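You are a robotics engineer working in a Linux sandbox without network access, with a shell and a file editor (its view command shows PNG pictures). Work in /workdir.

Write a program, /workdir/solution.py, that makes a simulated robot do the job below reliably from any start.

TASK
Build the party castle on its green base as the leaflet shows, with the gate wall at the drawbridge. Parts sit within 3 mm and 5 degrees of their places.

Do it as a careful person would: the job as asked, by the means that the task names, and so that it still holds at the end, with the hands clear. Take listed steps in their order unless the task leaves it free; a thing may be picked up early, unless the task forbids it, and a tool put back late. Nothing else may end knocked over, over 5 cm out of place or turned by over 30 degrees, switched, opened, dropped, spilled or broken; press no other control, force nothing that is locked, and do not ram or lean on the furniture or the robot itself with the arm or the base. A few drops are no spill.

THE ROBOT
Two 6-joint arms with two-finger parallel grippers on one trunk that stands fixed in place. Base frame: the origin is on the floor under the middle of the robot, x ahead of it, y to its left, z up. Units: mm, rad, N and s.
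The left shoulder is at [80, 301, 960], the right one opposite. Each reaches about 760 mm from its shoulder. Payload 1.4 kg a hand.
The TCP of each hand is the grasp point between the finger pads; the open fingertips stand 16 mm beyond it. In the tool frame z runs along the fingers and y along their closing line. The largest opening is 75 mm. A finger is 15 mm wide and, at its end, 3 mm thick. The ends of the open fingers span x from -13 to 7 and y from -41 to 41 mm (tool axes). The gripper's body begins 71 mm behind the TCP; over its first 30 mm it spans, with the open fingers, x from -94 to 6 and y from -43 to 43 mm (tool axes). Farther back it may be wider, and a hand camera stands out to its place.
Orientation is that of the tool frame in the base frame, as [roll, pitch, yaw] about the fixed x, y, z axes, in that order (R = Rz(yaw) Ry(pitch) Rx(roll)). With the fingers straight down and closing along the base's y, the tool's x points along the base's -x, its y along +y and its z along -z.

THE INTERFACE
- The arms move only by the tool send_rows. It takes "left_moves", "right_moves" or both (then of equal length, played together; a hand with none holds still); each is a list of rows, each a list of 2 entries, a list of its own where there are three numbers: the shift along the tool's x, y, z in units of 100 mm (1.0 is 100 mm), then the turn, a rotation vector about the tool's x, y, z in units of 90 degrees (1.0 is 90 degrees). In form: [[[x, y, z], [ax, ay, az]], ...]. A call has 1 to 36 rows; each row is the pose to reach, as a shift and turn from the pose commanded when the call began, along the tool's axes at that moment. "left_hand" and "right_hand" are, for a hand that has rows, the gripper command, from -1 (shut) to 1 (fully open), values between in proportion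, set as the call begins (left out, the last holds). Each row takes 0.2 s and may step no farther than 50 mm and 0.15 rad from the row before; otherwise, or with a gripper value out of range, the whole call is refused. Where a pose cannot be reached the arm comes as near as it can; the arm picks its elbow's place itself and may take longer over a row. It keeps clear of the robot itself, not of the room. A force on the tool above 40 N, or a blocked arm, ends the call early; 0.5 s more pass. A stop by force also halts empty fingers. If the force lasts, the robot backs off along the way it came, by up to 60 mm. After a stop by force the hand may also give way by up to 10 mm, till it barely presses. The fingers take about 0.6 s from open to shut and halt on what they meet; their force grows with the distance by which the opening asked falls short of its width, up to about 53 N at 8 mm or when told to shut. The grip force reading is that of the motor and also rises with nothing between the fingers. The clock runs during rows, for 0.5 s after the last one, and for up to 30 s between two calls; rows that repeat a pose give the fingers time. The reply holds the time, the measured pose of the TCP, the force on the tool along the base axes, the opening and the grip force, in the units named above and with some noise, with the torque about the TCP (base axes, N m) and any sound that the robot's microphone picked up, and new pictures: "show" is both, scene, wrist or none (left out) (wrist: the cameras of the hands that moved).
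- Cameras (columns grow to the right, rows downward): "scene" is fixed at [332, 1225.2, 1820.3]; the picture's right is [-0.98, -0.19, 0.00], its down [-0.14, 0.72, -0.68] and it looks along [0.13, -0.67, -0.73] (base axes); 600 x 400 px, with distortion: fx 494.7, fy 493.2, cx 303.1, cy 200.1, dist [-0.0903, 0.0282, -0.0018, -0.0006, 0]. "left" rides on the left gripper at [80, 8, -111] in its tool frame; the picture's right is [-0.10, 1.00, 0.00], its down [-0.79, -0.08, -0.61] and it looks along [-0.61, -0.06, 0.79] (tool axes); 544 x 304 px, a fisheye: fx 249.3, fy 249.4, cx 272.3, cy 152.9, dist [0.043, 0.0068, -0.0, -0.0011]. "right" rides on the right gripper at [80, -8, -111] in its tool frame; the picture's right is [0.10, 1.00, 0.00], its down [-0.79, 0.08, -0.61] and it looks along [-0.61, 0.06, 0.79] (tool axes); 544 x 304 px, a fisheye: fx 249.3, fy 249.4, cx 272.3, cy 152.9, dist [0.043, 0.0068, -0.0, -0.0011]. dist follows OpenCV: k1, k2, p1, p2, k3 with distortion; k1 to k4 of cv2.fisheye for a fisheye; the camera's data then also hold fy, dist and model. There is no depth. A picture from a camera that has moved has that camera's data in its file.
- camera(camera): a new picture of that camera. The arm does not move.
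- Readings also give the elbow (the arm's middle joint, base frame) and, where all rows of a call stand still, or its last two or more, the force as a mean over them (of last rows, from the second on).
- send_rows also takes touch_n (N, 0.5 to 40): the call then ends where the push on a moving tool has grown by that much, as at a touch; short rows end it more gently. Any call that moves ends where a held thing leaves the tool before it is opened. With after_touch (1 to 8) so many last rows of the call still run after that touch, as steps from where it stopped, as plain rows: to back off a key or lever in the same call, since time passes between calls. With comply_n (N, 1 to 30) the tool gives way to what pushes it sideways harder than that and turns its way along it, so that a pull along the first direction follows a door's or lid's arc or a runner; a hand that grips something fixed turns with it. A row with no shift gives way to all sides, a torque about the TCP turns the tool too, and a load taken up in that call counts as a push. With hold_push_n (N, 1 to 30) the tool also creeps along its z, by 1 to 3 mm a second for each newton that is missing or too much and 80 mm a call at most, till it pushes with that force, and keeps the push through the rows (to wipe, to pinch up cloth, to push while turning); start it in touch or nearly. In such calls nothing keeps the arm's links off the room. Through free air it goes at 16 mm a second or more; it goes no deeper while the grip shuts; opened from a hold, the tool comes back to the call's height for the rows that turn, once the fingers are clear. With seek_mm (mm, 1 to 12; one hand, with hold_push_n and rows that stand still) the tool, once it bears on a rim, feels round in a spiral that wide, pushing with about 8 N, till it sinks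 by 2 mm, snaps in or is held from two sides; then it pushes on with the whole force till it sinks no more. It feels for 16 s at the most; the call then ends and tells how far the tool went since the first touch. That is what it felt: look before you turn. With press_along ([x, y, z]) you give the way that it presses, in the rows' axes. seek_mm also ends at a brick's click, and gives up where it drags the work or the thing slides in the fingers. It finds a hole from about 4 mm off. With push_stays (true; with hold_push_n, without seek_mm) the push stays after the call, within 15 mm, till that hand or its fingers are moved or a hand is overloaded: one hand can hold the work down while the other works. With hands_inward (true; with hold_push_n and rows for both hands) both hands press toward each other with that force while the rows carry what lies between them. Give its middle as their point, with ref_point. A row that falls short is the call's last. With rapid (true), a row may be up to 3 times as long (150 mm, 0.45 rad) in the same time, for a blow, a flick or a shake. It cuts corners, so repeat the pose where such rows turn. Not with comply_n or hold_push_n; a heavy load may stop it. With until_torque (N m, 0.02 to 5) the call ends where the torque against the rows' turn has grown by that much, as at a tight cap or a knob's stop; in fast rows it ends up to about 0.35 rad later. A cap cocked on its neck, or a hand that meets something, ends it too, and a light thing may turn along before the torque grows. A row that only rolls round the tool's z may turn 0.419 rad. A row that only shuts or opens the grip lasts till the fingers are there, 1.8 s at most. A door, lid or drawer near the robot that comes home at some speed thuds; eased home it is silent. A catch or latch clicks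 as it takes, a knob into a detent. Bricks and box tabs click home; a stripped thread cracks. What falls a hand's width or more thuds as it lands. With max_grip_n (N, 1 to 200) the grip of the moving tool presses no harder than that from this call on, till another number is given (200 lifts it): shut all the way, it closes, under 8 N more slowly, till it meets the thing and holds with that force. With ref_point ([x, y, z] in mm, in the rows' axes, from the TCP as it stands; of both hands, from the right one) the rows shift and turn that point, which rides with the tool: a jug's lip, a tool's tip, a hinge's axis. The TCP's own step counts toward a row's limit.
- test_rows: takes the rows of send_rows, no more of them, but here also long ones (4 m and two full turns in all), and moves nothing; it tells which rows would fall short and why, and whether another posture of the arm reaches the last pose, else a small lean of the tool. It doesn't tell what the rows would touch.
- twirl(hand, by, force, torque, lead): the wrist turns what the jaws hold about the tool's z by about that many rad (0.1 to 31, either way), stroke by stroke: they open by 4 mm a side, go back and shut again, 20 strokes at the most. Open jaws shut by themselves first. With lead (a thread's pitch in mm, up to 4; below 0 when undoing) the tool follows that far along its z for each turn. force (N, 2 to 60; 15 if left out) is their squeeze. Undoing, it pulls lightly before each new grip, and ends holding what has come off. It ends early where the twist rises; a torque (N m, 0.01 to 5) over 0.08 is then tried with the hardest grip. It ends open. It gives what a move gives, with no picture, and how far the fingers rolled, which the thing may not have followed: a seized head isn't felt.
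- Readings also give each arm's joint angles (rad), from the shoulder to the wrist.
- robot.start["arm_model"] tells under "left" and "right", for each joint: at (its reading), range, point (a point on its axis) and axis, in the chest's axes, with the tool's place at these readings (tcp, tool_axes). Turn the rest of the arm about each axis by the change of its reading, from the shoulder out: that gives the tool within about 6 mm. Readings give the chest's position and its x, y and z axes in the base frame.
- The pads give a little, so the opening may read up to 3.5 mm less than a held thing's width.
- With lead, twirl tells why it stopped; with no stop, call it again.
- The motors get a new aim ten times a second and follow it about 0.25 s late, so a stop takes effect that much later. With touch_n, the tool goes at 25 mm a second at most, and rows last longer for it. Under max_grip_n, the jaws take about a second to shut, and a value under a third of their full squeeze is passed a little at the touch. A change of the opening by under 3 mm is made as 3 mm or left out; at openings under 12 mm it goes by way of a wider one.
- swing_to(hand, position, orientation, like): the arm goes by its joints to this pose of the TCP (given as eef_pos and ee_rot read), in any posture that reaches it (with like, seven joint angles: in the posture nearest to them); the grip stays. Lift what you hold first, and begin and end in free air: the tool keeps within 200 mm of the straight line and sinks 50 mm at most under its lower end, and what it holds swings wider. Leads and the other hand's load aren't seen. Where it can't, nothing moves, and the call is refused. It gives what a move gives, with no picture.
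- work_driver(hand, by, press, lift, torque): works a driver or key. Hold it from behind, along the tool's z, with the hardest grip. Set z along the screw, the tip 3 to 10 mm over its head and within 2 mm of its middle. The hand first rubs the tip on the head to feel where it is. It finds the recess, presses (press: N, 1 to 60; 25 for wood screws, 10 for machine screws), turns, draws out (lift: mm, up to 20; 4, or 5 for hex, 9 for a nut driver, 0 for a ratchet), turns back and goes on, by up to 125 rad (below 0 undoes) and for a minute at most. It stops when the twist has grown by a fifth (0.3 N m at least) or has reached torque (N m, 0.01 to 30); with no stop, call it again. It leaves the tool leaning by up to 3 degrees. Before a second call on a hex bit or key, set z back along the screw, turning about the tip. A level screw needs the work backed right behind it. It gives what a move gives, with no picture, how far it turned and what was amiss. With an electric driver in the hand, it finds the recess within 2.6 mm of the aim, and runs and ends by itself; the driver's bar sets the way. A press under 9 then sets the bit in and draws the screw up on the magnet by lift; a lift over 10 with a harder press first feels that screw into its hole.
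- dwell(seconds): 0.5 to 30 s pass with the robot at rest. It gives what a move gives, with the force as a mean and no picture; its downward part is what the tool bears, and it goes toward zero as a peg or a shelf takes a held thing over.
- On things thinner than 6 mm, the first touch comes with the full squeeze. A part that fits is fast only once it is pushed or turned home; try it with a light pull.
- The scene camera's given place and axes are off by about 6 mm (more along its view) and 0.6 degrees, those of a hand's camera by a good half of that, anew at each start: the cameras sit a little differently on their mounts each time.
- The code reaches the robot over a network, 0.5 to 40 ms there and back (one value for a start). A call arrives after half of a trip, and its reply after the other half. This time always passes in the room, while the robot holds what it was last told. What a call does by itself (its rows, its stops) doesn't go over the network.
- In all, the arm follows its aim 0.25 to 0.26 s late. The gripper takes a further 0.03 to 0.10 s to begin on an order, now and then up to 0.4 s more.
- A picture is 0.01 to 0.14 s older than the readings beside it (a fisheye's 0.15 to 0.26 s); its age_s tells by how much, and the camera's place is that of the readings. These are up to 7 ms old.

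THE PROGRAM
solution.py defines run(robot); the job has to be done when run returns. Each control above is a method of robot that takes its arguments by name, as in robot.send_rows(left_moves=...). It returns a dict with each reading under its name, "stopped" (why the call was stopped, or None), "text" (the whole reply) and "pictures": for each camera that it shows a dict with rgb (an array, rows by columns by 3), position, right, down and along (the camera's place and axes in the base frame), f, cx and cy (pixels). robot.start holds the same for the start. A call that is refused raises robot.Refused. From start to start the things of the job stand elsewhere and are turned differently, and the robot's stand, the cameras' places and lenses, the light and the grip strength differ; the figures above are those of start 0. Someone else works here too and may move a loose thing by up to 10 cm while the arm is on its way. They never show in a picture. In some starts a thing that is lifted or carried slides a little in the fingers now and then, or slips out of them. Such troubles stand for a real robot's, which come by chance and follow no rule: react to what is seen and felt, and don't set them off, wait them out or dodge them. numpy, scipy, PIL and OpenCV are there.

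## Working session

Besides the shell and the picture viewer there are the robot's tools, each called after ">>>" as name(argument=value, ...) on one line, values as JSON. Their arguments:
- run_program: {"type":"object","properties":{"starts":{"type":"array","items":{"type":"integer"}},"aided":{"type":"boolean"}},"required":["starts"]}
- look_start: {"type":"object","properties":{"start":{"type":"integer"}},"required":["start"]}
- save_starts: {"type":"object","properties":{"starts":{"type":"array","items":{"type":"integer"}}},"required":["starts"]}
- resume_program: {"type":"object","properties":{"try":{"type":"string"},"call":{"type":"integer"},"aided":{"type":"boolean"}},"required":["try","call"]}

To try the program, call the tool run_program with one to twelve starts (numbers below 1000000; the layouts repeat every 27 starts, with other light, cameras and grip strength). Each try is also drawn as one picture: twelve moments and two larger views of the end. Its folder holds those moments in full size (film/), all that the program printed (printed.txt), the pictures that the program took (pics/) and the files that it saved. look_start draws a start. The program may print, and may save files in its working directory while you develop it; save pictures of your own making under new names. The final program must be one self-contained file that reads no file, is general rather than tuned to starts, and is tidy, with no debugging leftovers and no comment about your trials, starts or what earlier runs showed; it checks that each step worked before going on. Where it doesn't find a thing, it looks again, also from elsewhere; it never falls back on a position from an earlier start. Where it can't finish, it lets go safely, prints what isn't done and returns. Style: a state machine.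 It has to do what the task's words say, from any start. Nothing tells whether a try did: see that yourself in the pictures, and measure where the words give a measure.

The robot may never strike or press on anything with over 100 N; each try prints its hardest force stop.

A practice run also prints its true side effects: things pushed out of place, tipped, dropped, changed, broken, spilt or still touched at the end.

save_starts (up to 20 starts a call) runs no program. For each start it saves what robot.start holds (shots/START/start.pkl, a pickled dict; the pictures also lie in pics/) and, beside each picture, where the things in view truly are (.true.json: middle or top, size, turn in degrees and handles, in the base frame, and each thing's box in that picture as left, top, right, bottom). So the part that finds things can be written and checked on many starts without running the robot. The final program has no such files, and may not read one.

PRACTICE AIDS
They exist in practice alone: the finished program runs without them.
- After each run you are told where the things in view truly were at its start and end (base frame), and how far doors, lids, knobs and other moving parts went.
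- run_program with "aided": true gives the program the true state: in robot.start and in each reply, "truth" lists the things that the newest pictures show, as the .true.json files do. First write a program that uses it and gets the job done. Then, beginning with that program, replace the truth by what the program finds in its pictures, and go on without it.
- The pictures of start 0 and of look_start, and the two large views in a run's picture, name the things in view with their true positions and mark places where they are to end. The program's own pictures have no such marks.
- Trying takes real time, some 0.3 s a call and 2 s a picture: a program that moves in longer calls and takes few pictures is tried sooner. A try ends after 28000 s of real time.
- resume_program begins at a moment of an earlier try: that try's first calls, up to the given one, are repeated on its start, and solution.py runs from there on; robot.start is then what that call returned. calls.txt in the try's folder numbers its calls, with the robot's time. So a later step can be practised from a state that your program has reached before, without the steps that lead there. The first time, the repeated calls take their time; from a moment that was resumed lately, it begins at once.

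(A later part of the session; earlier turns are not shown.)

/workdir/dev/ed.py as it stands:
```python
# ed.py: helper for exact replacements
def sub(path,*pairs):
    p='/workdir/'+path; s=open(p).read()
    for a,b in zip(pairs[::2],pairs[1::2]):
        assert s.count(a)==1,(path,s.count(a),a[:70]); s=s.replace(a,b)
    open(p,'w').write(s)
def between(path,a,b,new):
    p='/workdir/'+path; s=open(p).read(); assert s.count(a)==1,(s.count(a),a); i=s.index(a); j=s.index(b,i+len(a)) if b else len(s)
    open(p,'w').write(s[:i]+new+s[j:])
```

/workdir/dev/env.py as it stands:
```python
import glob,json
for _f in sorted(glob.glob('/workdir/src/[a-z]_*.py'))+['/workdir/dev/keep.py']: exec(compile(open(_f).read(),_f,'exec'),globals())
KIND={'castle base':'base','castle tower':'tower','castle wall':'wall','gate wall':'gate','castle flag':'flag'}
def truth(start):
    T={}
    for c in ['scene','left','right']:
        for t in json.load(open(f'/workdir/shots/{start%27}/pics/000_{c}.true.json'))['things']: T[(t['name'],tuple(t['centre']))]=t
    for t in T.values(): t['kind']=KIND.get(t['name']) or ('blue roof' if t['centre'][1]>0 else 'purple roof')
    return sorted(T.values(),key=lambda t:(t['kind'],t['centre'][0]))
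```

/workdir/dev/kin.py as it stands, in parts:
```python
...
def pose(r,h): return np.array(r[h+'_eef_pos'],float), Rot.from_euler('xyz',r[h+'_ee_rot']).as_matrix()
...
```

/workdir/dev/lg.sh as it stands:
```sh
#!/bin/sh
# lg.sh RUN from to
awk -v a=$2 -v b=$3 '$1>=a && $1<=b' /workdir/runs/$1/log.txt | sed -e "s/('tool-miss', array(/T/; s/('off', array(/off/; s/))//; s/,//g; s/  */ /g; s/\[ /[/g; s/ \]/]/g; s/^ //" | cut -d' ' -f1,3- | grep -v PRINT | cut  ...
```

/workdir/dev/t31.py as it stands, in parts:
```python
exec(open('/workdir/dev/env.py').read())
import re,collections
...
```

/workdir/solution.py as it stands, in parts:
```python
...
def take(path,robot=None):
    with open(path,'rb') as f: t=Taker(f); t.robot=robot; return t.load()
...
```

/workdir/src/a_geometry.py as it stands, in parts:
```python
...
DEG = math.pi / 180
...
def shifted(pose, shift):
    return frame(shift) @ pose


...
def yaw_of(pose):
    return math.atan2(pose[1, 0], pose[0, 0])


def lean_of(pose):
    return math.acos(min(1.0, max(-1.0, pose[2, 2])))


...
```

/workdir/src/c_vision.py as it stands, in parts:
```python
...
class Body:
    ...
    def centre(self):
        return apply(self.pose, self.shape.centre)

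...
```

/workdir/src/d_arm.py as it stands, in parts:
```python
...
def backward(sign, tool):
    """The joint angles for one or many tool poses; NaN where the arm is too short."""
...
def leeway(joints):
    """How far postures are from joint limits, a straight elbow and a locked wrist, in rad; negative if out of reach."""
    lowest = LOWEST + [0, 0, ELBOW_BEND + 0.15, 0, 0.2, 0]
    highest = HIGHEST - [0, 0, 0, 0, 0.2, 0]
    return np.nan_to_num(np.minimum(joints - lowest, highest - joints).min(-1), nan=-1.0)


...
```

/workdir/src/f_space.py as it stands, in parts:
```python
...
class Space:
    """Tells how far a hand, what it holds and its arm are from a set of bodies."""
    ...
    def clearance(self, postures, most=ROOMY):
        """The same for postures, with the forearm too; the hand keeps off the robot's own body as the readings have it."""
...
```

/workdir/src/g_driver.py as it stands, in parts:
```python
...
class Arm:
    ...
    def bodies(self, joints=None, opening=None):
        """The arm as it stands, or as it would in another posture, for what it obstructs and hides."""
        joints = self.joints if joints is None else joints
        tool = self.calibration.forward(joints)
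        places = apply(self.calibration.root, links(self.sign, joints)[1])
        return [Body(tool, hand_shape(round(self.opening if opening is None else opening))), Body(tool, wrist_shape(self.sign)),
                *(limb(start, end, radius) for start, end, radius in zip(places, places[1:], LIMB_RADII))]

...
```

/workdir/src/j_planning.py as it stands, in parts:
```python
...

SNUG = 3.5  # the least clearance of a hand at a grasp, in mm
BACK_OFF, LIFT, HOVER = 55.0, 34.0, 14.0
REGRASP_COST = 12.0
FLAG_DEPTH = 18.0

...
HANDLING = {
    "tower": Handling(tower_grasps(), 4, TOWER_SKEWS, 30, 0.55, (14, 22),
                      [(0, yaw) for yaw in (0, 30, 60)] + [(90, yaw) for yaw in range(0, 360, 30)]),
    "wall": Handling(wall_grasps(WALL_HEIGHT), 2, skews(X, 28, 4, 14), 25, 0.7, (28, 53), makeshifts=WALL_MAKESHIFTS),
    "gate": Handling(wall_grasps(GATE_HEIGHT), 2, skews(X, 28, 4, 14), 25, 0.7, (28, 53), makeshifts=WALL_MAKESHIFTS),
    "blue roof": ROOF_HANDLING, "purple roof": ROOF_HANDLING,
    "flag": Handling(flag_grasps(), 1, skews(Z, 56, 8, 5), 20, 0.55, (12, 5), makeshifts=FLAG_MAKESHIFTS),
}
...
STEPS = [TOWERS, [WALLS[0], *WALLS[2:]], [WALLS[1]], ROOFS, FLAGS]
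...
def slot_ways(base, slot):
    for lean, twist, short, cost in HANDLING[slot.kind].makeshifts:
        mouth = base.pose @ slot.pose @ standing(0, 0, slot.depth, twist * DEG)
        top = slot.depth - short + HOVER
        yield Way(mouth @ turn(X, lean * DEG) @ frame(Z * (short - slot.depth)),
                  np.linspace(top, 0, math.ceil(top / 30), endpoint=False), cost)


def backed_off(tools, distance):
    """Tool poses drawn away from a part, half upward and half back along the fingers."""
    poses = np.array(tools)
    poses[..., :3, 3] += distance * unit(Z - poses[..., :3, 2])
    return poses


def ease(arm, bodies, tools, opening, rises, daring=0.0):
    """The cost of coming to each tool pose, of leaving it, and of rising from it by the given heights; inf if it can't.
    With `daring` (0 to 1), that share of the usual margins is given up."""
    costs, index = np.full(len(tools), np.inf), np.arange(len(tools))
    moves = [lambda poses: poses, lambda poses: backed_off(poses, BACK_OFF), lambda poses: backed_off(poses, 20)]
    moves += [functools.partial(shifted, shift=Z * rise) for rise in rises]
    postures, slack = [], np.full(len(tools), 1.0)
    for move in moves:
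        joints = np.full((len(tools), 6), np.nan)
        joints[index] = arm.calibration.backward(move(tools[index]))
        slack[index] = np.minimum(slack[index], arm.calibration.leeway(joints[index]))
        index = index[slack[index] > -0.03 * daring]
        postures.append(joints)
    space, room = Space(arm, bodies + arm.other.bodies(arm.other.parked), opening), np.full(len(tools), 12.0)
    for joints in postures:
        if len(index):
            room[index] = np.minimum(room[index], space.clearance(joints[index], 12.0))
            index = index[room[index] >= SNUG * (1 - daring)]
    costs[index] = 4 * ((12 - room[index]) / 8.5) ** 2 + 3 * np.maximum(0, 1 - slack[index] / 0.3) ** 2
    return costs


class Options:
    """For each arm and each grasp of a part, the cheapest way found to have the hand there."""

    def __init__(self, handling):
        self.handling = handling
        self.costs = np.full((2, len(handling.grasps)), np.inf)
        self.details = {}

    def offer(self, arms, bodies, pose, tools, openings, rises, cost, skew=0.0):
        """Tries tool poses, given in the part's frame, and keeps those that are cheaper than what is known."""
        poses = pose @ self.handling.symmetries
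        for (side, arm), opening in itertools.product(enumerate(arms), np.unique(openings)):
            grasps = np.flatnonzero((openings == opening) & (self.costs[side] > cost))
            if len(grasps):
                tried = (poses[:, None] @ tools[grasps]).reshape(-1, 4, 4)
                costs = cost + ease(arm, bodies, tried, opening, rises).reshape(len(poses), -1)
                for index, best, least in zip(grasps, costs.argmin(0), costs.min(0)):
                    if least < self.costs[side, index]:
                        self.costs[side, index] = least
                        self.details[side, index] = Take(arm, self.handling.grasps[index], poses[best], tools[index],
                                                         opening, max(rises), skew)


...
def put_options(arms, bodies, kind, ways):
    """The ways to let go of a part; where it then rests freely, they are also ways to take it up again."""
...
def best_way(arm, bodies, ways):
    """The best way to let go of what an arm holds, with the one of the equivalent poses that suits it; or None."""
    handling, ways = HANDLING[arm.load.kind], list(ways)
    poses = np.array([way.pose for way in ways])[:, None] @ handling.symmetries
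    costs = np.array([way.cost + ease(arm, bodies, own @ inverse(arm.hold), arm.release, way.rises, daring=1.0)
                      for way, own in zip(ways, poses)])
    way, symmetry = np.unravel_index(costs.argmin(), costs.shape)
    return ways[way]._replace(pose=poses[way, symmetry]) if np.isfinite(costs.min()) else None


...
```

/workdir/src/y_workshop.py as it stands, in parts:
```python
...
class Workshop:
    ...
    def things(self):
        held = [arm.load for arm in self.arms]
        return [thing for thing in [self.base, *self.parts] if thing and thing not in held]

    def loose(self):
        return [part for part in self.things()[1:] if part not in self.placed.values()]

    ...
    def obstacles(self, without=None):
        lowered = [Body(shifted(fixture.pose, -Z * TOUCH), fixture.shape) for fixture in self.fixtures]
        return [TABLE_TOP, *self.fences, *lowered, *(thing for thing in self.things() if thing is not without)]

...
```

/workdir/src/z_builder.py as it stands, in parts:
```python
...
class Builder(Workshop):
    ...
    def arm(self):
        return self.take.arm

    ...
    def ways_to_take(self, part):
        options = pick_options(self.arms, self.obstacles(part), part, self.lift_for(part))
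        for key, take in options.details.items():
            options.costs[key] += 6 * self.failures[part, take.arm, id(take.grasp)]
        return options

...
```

View /workdir/viz/a.png

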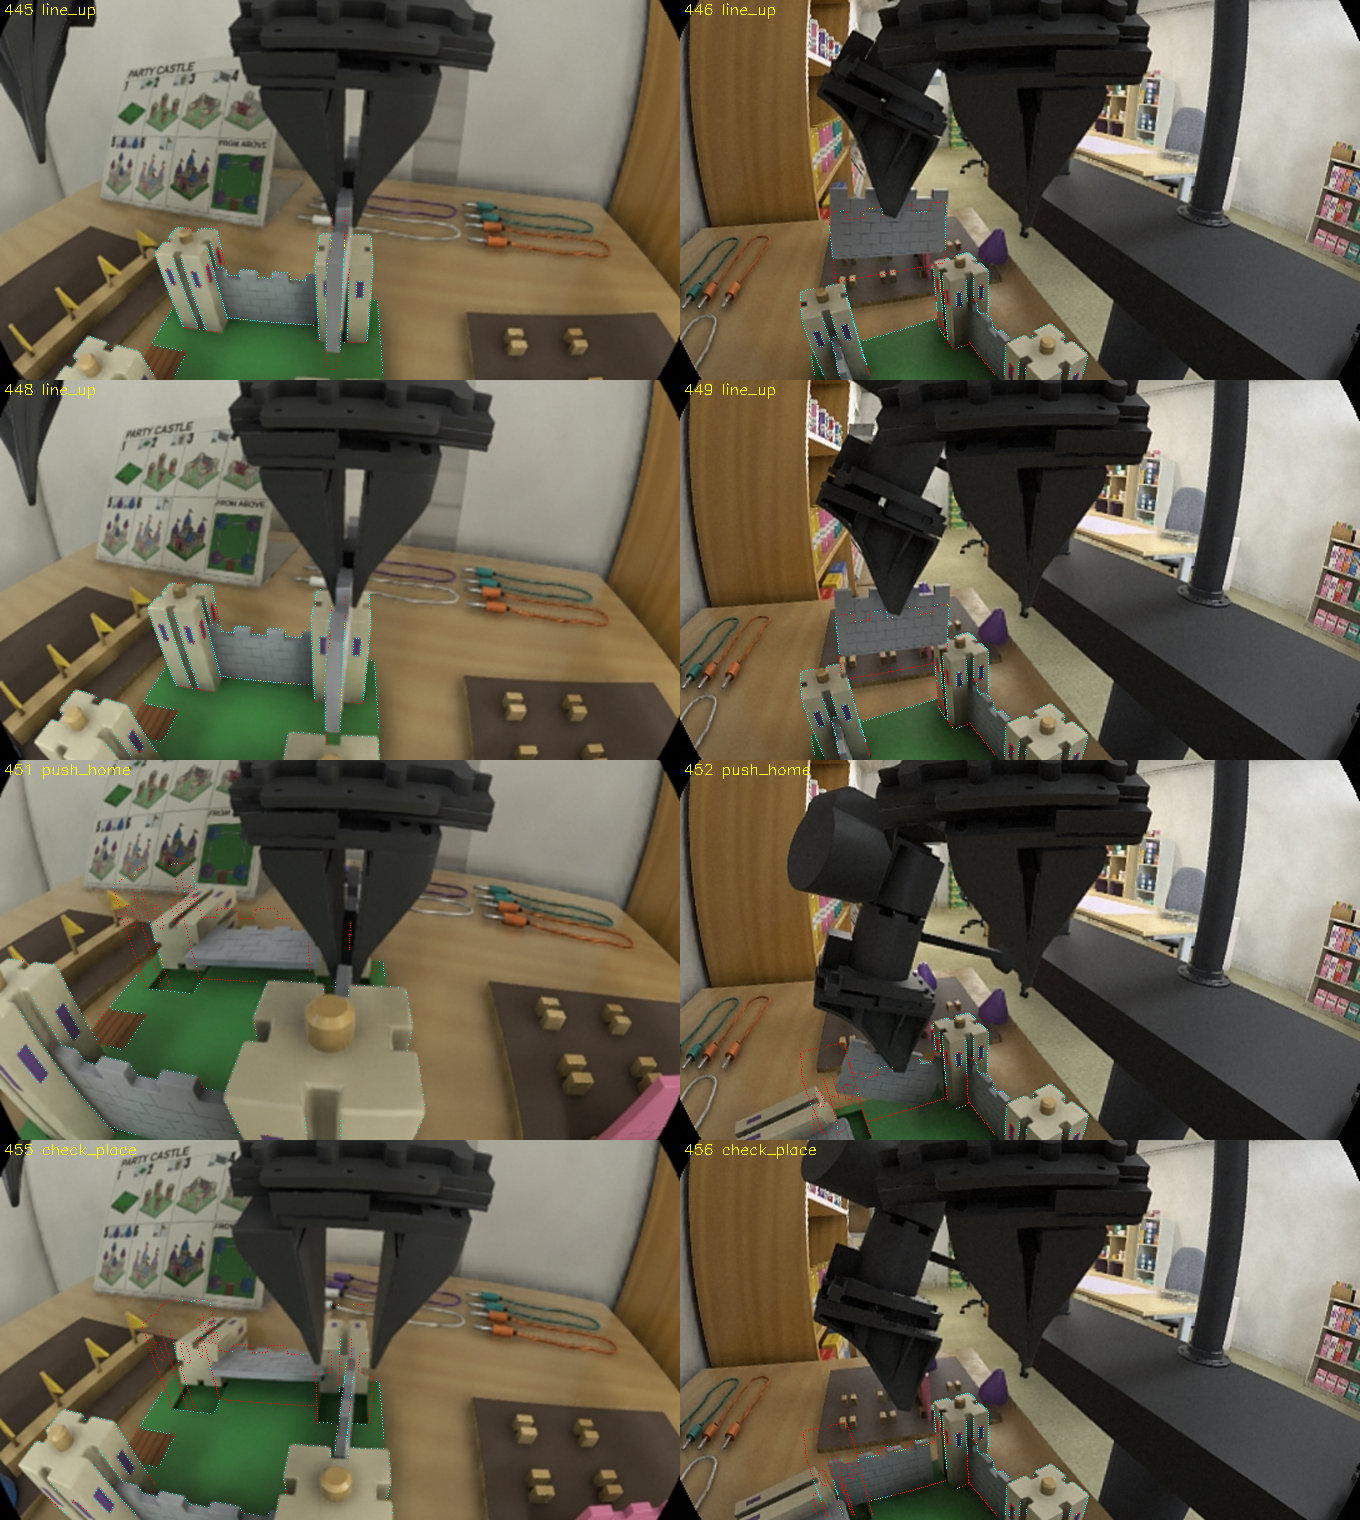

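```bash
cd /workdir && python3 dev/ov.py 026_start2 430 434 436 327 -s 3 -c 480 -n 4; head -c 700 shots/0/pics/000_left.true.json
```

```text
{"time_s": 0.0, "things": [{"name": "castle base", "centre": [500.0, 100.0, 739.0], "size": [210.0, 220.0, 18.0], "yaw": -90.0, "tilt": 0, "foot_top_z": [730.0, 748.0], "box": [126, 134, 248, 223]}, {"name": "castle tower", "centre": [474.0, 573.0, 785.0], "size": [44.0, 44.0, 110.0], "yaw": 91.0, "tilt": 0, "foot_top_z": [730.0, 840.0], "box": [406, 148, 456, 204]}, {"name": "castle wall", "centre": [511.0, -155.0, 770.0], "size": [106.0, 6.0, 62.0], "yaw": -90.0, "tilt": 0, "foot_top_z": [739.0, 801.0], "box": [73, 187, 117, 213]}, {"name": "tower roof", "centre": [436.0, 648.0, 757.0], "size": [54.0, 54.0, 54.0], "yaw": 170.0, "tilt": 0, "foot_top_z": [730.0, 784.0], "box": [443, 128, 471
```

View /workdir/viz/a.png

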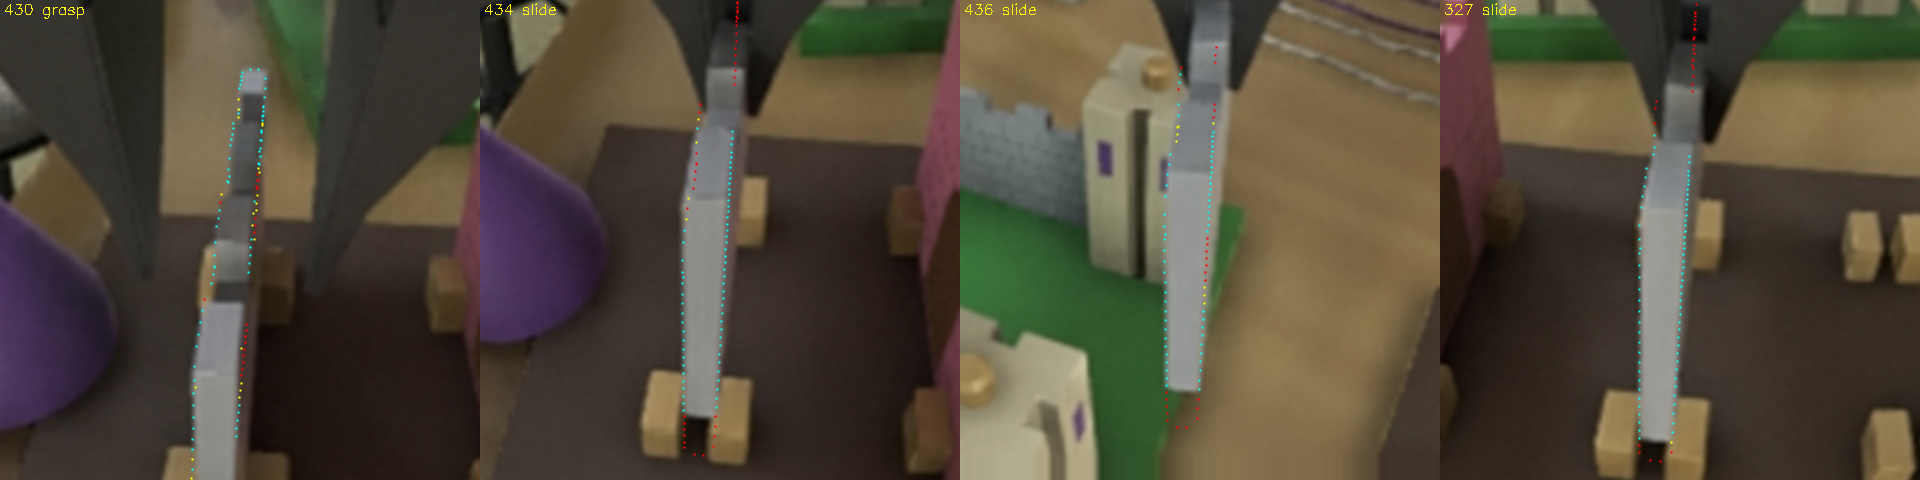

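```bash
cd /workdir && cat > dev/t33.py <<'EOF'
exec(open('/workdir/dev/env.py').read())
b=take(sys.argv[1])
for p in b.things()+b.fixtures: 
    if p not in b.placed.values(): print(p.kind,p.centre.round(),round(lean_of(p.pose)/DEG),round(yaw_of(p.pose)/DEG),end='; ')
print()
slots=next(filter(None,([slot for slot in step if slot not in b.placed] for step in STEPS)),None)
for p in b.loose():
    if any(s.kind==p.kind for s in slots): print(p.kind,p.centre.round(),b.ways_to_take(p).costs.min(1))
for s in slots: print(s.name,put_options(b.arms,b.obstacles(),s.kind,slot_ways(b.base,s)).costs.min(1))
EOF
python3 dev/t33.py runs/026_start13/ck_611.pkl; dev/lg.sh 026_start16 450 470; dev/lg.sh 026_start2 362 385 | grep -v confirm
```

```text
base [385.  22. 739.] 0 -169; blue roof [263. 317. 764.] 0 -9; flag [363. 212. 769.] 0 -90; flag [301. 211. 770.] 0 -89; flag [428. 210. 769.] 6 -93; flag [486. 210. 768.] 0 -90; rack [ 390. -306.  741.] 0 2; stand [393. 309. 744.] 0 1; 
blue roof [263. 317. 764.] [inf inf]
back left roof [0.04 0.  ]
450 castle base 63:83/99:149 [0.4 0.2 -0.] part 19:55/62:72 cam 0.6 0.9 off [-0.9 0.5 0.3 -0.2 0.6 0.]
450 CHOOSE
450 -> gate [354 -262 778] right pinch [0. 0. 52.] tilt 23 in part 23 skew 0 open 32.0 rest None cpu 2
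450 APPROACH
454 GONE [('gate' array([354. -262. 779.]]
454 TAKE_STOCK
459 found gate[352 -263 778]L0 [('leaflet' [658 324]) ('rack' [383 -318]) ('stand' [374 314])] missing {}
459 CHOOSE
459 -> gate [352 -263 778] right pinch [0. 0. 52.] tilt 22 in part 23 skew 0 open 32.0 rest None cpu 2
459 APPROACH
462 GRASP
462 confirm gate True [-0.4 2.8 -0.8 0.3 -0. -0.2] 93:117 T[53.2 -31.9 189.4 -5.3 -20.1 3.9]
464 confirm gate True [1.3 0.5 0.1 0. 0.2 0.3] 95:130/84:127 T[-1.9 -13.3 51.1 -0.4 0.1 -0.4]
466 confirm gate True [-0.4 0.7 -0.2 0.2 -0. -0.] 90:130/82:125/79:119 T[0.1 -6. 19.3 -0.5 -0. -0.]
468 confirm gate True [0.2 0.3 0.3 0.1 -0. -0.2] 94:131/98:121/80:118/68:113 T[0.4 -0.9 -1. -0.4 0.2 -0.1]
469 grip 0 -> 5.4 F [-0.5 -0.8 1.5]
362 CHECK_PLACE
364 castle base 88:111/68:83 [0.1 0.4 0.] part 32:33/44:61 cam 0.8 1.9 off [0. -1.5 -0. -0.7 0.7 -0.9]
364 CHOOSE
364 -> back wall [286 -212 770] right pinch [0. 0. 36.] tilt 15 in part 15 skew 0 open 32.0 rest None cpu 6
364 APPROACH
368 GONE [('wall' array([286. -212. 770.]]
368 TAKE_STOCK
373 found wall[283 -212 771]L6 [('leaflet' [640 387]) ('rack' [382 -263]) ('stand' [382 356])] missing {}
373 CHOOSE
373 -> left wall [396 -11 776] left pinch [0. 0. 49.] tilt 17 in part 15 skew 0 open 32.0 rest None cpu 6
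373 APPROACH
378 GRASP
```

```bash
cd /workdir && cat > dev/t34.py <<'EOF'
exec(open('/workdir/dev/env.py').read())
def why(b,p,n=8):
    H=HANDLING[p.kind]; tools=((p.pose@H.symmetries)[:,None]@H.tools).reshape(-1,4,4); out=[]
    for a in b.arms:
        seq=[tools,backed_off(tools,20),backed_off(tools,BACK_OFF),shifted(tools,Z*LIFT)]
        J=np.array([a.calibration.backward(t) for t in seq]); lw=a.calibration.leeway(J); ok=np.flatnonzero(lw[0]>-.05)
        if not len(ok): continue
        sp=Space(a,b.obstacles(),H.openings[0]); J=np.nan_to_num(J)
        cl=np.array([sp.clearance(j[ok],12.) for j in J]); s0=Space(a,[],H.openings[0]); c0=np.array([s0.clearance(j[ok],12.) for j in J])
        for k in np.argsort(-np.minimum(lw[:,ok].min(0)*100,cl.min(0)-3.5))[:n]:
            T=tools[ok[k]]; print(a.side,'tilt %.0f head %.0f'%(math.acos(-T[2,2])/DEG,math.atan2(T[1,2],T[0,2])/DEG),'x',T[:3,0].round(1),'lee',lw[:,ok[k]].round(2),'clear',cl[:,k].round(1),'self',c0[:,k].round(1),J[0,ok[k]].round(2))
if __name__=='__main__':
    b=take(sys.argv[1]); why(b,[p for p in b.loose() if p.kind==sys.argv[2]][0])
EOF
python3 dev/t34.py runs/026_start13/ck_611.pkl "blue roof"; python3 - <<'EOF'
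exec(open('/workdir/dev/env.py').read())
print([(t['kind'],t['centre'],t['tilt']) for t in truth(13) if 'roof' in t['kind']])
EOF
```

```text
left tilt 38 head -84 x [ 0.1 -0.8  0.6] lee [0.68 0.69 0.69 0.67] clear [3.5 5.8 5.3 6.7] self [6.2 5.8 5.3 6.7] [-0.7   0.7   2.35  0.51  1.04  0.88]
left tilt 38 head -99 x [-0.1 -0.8  0.6] lee [0.76 0.68 0.54 0.65] clear [ 3.4 12.  12.  12. ] self [12. 12. 12. 12.] [-0.61  0.77  2.19  0.69  1.11  0.7 ]
left tilt 30 head -84 x [ 0.1 -0.9  0.5] lee [0.6  0.61 0.65 0.6 ] clear [3.4 6.1 5.8 6.9] self [6.3 6.1 5.8 6.9] [-0.64  0.59  2.43  0.43  1.13  0.98]
left tilt 30 head -99 x [-0.1 -0.9  0.5] lee [0.74 0.76 0.63 0.74] clear [ 3.4 12.  12.  12. ] self [12. 12. 12. 12.] [-0.57  0.65  2.29  0.58  1.18  0.79]
left tilt 23 head -84 x [ 0.1 -0.9  0.4] lee [0.53 0.54 0.58 0.54] clear [3.4 6.4 6.2 7. ] self [6.5 6.4 6.2 7. ] [-0.57  0.49  2.5   0.36  1.22  1.08]
left tilt 38 head -114 x [-0.3 -0.7  0.6] lee [0.62 0.55 0.41 0.52] clear [ 3.4 12.  12.  12. ] self [12. 12. 12. 12.] [-0.51  0.83  2.05  0.83  1.19  0.54]
left tilt 23 head -99 x [-0.1 -0.9  0.4] lee [0.65 0.67 0.71 0.66] clear [ 3.4 12.  12.  12. ] self [12. 12. 12. 12.] [-0.51  0.55  2.37  0.49  1.26  0.87]
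left tilt 30 head -114 x [-0.3 -0.8  0.5] lee [0.74 0.66 0.52 0.63] clear [ 3.4 12.  12.  12. ] self [12. 12. 12. 12.] [-0.48  0.71  2.16  0.71  1.25  0.61]
right tilt 45 head 81 x [-0.1 -0.7 -0.7] lee [0.43 0.51 0.62 0.42] clear [ 3.2  9.3 10.7 12. ] self [12.  12.  10.7 12. ] [ 1.23  1.27  0.89  0.22  1.42 -0.13]
right tilt 52 head 81 x [-0.1 -0.6 -0.8] lee [0.68 0.76 0.88 0.69] clear [-0.4  2.4  9.3 12. ] self [12.  11.1  9.3 12. ] [ 1.22  1.19  1.14 -0.09  1.4  -0.11]
right tilt 52 head 96 x [ 0.1 -0.6 -0.8] lee [0.56 0.64 0.75 0.57] clear [-0.4  1.7  8.4 -0.6] self [12. 12. 12. 12.] [ 1.17  1.24  1.02  0.04  1.16 -0.32]
right tilt 45 head 96 x [ 0.1 -0.7 -0.7] lee [0.27 0.37 0.48 0.26] clear [-1.8 -0.7 12.   3.8] self [12. 12. 12. 12.] [ 1.19  1.34  0.73  0.36  1.21 -0.36]
right tilt 52 head 111 x [ 0.2 -0.6 -0.8] lee [0.26 0.35 0.46 0.26] clear [-3.6  2.9 10.9 -0.8] self [12. 12. 12. 12.] [ 1.13  1.37  0.72  0.32  0.94 -0.57]
right tilt 45 head 66 x [-0.3 -0.6 -0.7] lee [0.44 0.53 0.64 0.43] clear [ 1.3 -1.4 -6.1  1.9] self [ 1.3 -1.4 -6.1  1.9] [1.27 1.26 0.91 0.21 1.63 0.09]
right tilt 60 head 81 x [-0.1 -0.5 -0.9] lee [0.85 0.94 1.06 0.87] clear [-9.6  0.1  8.2  7. ] self [11.4 10.3  8.2 12. ] [ 1.21  1.16  1.31 -0.37  1.38 -0.09]
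right tilt 60 head 111 x [ 0.2 -0.5 -0.9] lee [0.49 0.57 0.58 0.51] clear [-9.6 -2.   7.8  0.9] self [12. 12. 12. 12.] [ 1.11  1.31  0.95  0.02  0.86 -0.5 ]
[('blue roof', [251.0, 316.0, 766.0], 0), ('blue roof', [576.0, 344.0, 757.0], 0), ('purple roof', [221.0, -247.0, 763.0], 16), ('purple roof', [430.0, -419.0, 766.0], 0)]
```

```bash
cd /workdir && git -C /workdir status >/dev/null 2>&1 || (cp -r src old/src_026); python3 - <<'EOF'
exec(open('dev/ed.py').read())
sub('src/j_planning.py','FLAG_DEPTH = 18.0','FLAG_DEPTH = 21.0',
 'SNUG = 3.5  # the least clearance of a hand at a grasp, in mm','SNUG = 3.5  # the least clearance of a hand at a grasp unless there is no other way, in mm',
 '20, 0.55, (12, 5)','20, 0.6, (12, 7)')
between('src/j_planning.py','def ease(','class Options','''def ease(arm, bodies, tools, opening, rises, daring=False):
    """The cost of coming to each tool pose, of leaving it, and of rising from it by the given heights; inf if it can't.
    With `daring`, the last margins are given up."""
    costs, index = np.full(len(tools), np.inf), np.arange(len(tools))
    moves = [lambda poses: poses, lambda poses: backed_off(poses, BACK_OFF), lambda poses: backed_off(poses, 20)]
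    moves += [functools.partial(shifted, shift=Z * rise) for rise in rises]
    postures, slack = [], np.full(len(tools), 1.0)
    for move in moves:
        joints = np.full((len(tools), 6), np.nan)
        joints[index] = arm.calibration.backward(move(tools[index]))
        slack[index] = np.minimum(slack[index], arm.calibration.leeway(joints[index]))
        index = index[slack[index] > (-0.05 if daring else -0.02)]
        postures.append(joints)
    space, room = Space(arm, bodies + arm.other.bodies(arm.other.parked), opening), np.full(len(tools), 12.0)
    for joints in postures:
        if len(index):
            room[index] = np.minimum(room[index], space.clearance(joints[index], 12.0))
            index = index[room[index] >= (-2.0 if daring else 1.0)]
    costs[index] = (4 * ((12 - room) / 8.5) ** 2 + 10 * np.maximum(0, SNUG - room)
                    + 3 * np.maximum(0, 1 - slack / 0.3) ** 2 + 800 * np.maximum(0, -slack))[index]
    return costs


''')
sub('src/j_planning.py','daring=1.0)','daring=True)')
EOF
cat dev/fake.py | head -30; python3 - <<'EOF'
import json,glob
print(open('/workdir/runs/026_start2/calls.txt').read()[:400])
EOF
```

```text
# kinematic stand-in for the robot, to check code paths offline
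class Fake:
    class Refused(Exception): pass
    def __init__(s,start):
        s.start=pickle.load(open(f'/workdir/shots/{start}/start.pkl','rb')); s.r=dict(s.start,stopped=None,text=''); s.T={h:frame(s.start[h+'_eef_pos'],Rotation.from_euler('xyz',s.start[h+'_ee_rot']).as_matrix()) for h in SIDES}
        s.m={h:inverse(s.T[h])@camera_pose(s.start['pictures'][h]) for h in SIDES}; s.t=0
    def reply(s):
        for h in SIDES: s.r[h+'_eef_pos']=s.T[h][:3,3]; s.r[h+'_ee_rot']=Rotation.from_matrix(s.T[h][:3,:3]).as_euler('xyz')
        s.r['clock']=s.t; return dict(s.r,pictures={})
    def swing_to(s,**k): return s.reply()
    def send_rows(s,**k):
        for h in SIDES:
            if h+'_moves' in k:
                a,b=k[h+'_moves'][-1]; s.T[h]=s.T[h]@frame(np.array(a)*100,rotation(np.array(b)*math.pi/2)); s.t+=.5+.2*len(k[h+'_moves'])
        return s.reply()
    def camera(s,camera):
        P=s.T[camera]@s.m[camera]; return dict(pictures={camera:dict(s.start['pictures'][camera],position=P[:3,3],right=P[:3,0],down=P[:3,1],along=P[:3,2])})
1 0.7 s swing_to
2 1.5 s send_rows
3 2.2 s swing_to
4 2.9 s send_rows
5 5.1 s send_rows
6 5.8 s swing_to
7 8.0 s send_rows
8 8.7 s swing_to
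9 12.1 s send_rows
10 12.1 s camera
11 15.5 s send_rows
12 16.3 s swing_to
13 22.2 s send_rows
14 22.2 s camera
15 28.8 s send_rows
16 28.8 s camera
17 32.8 s send_rows
18 32.9 s camera
19 37.2 s send_rows
20 37.2 s camera
21 42.0 s send_rows
22 42.0 s camera
```

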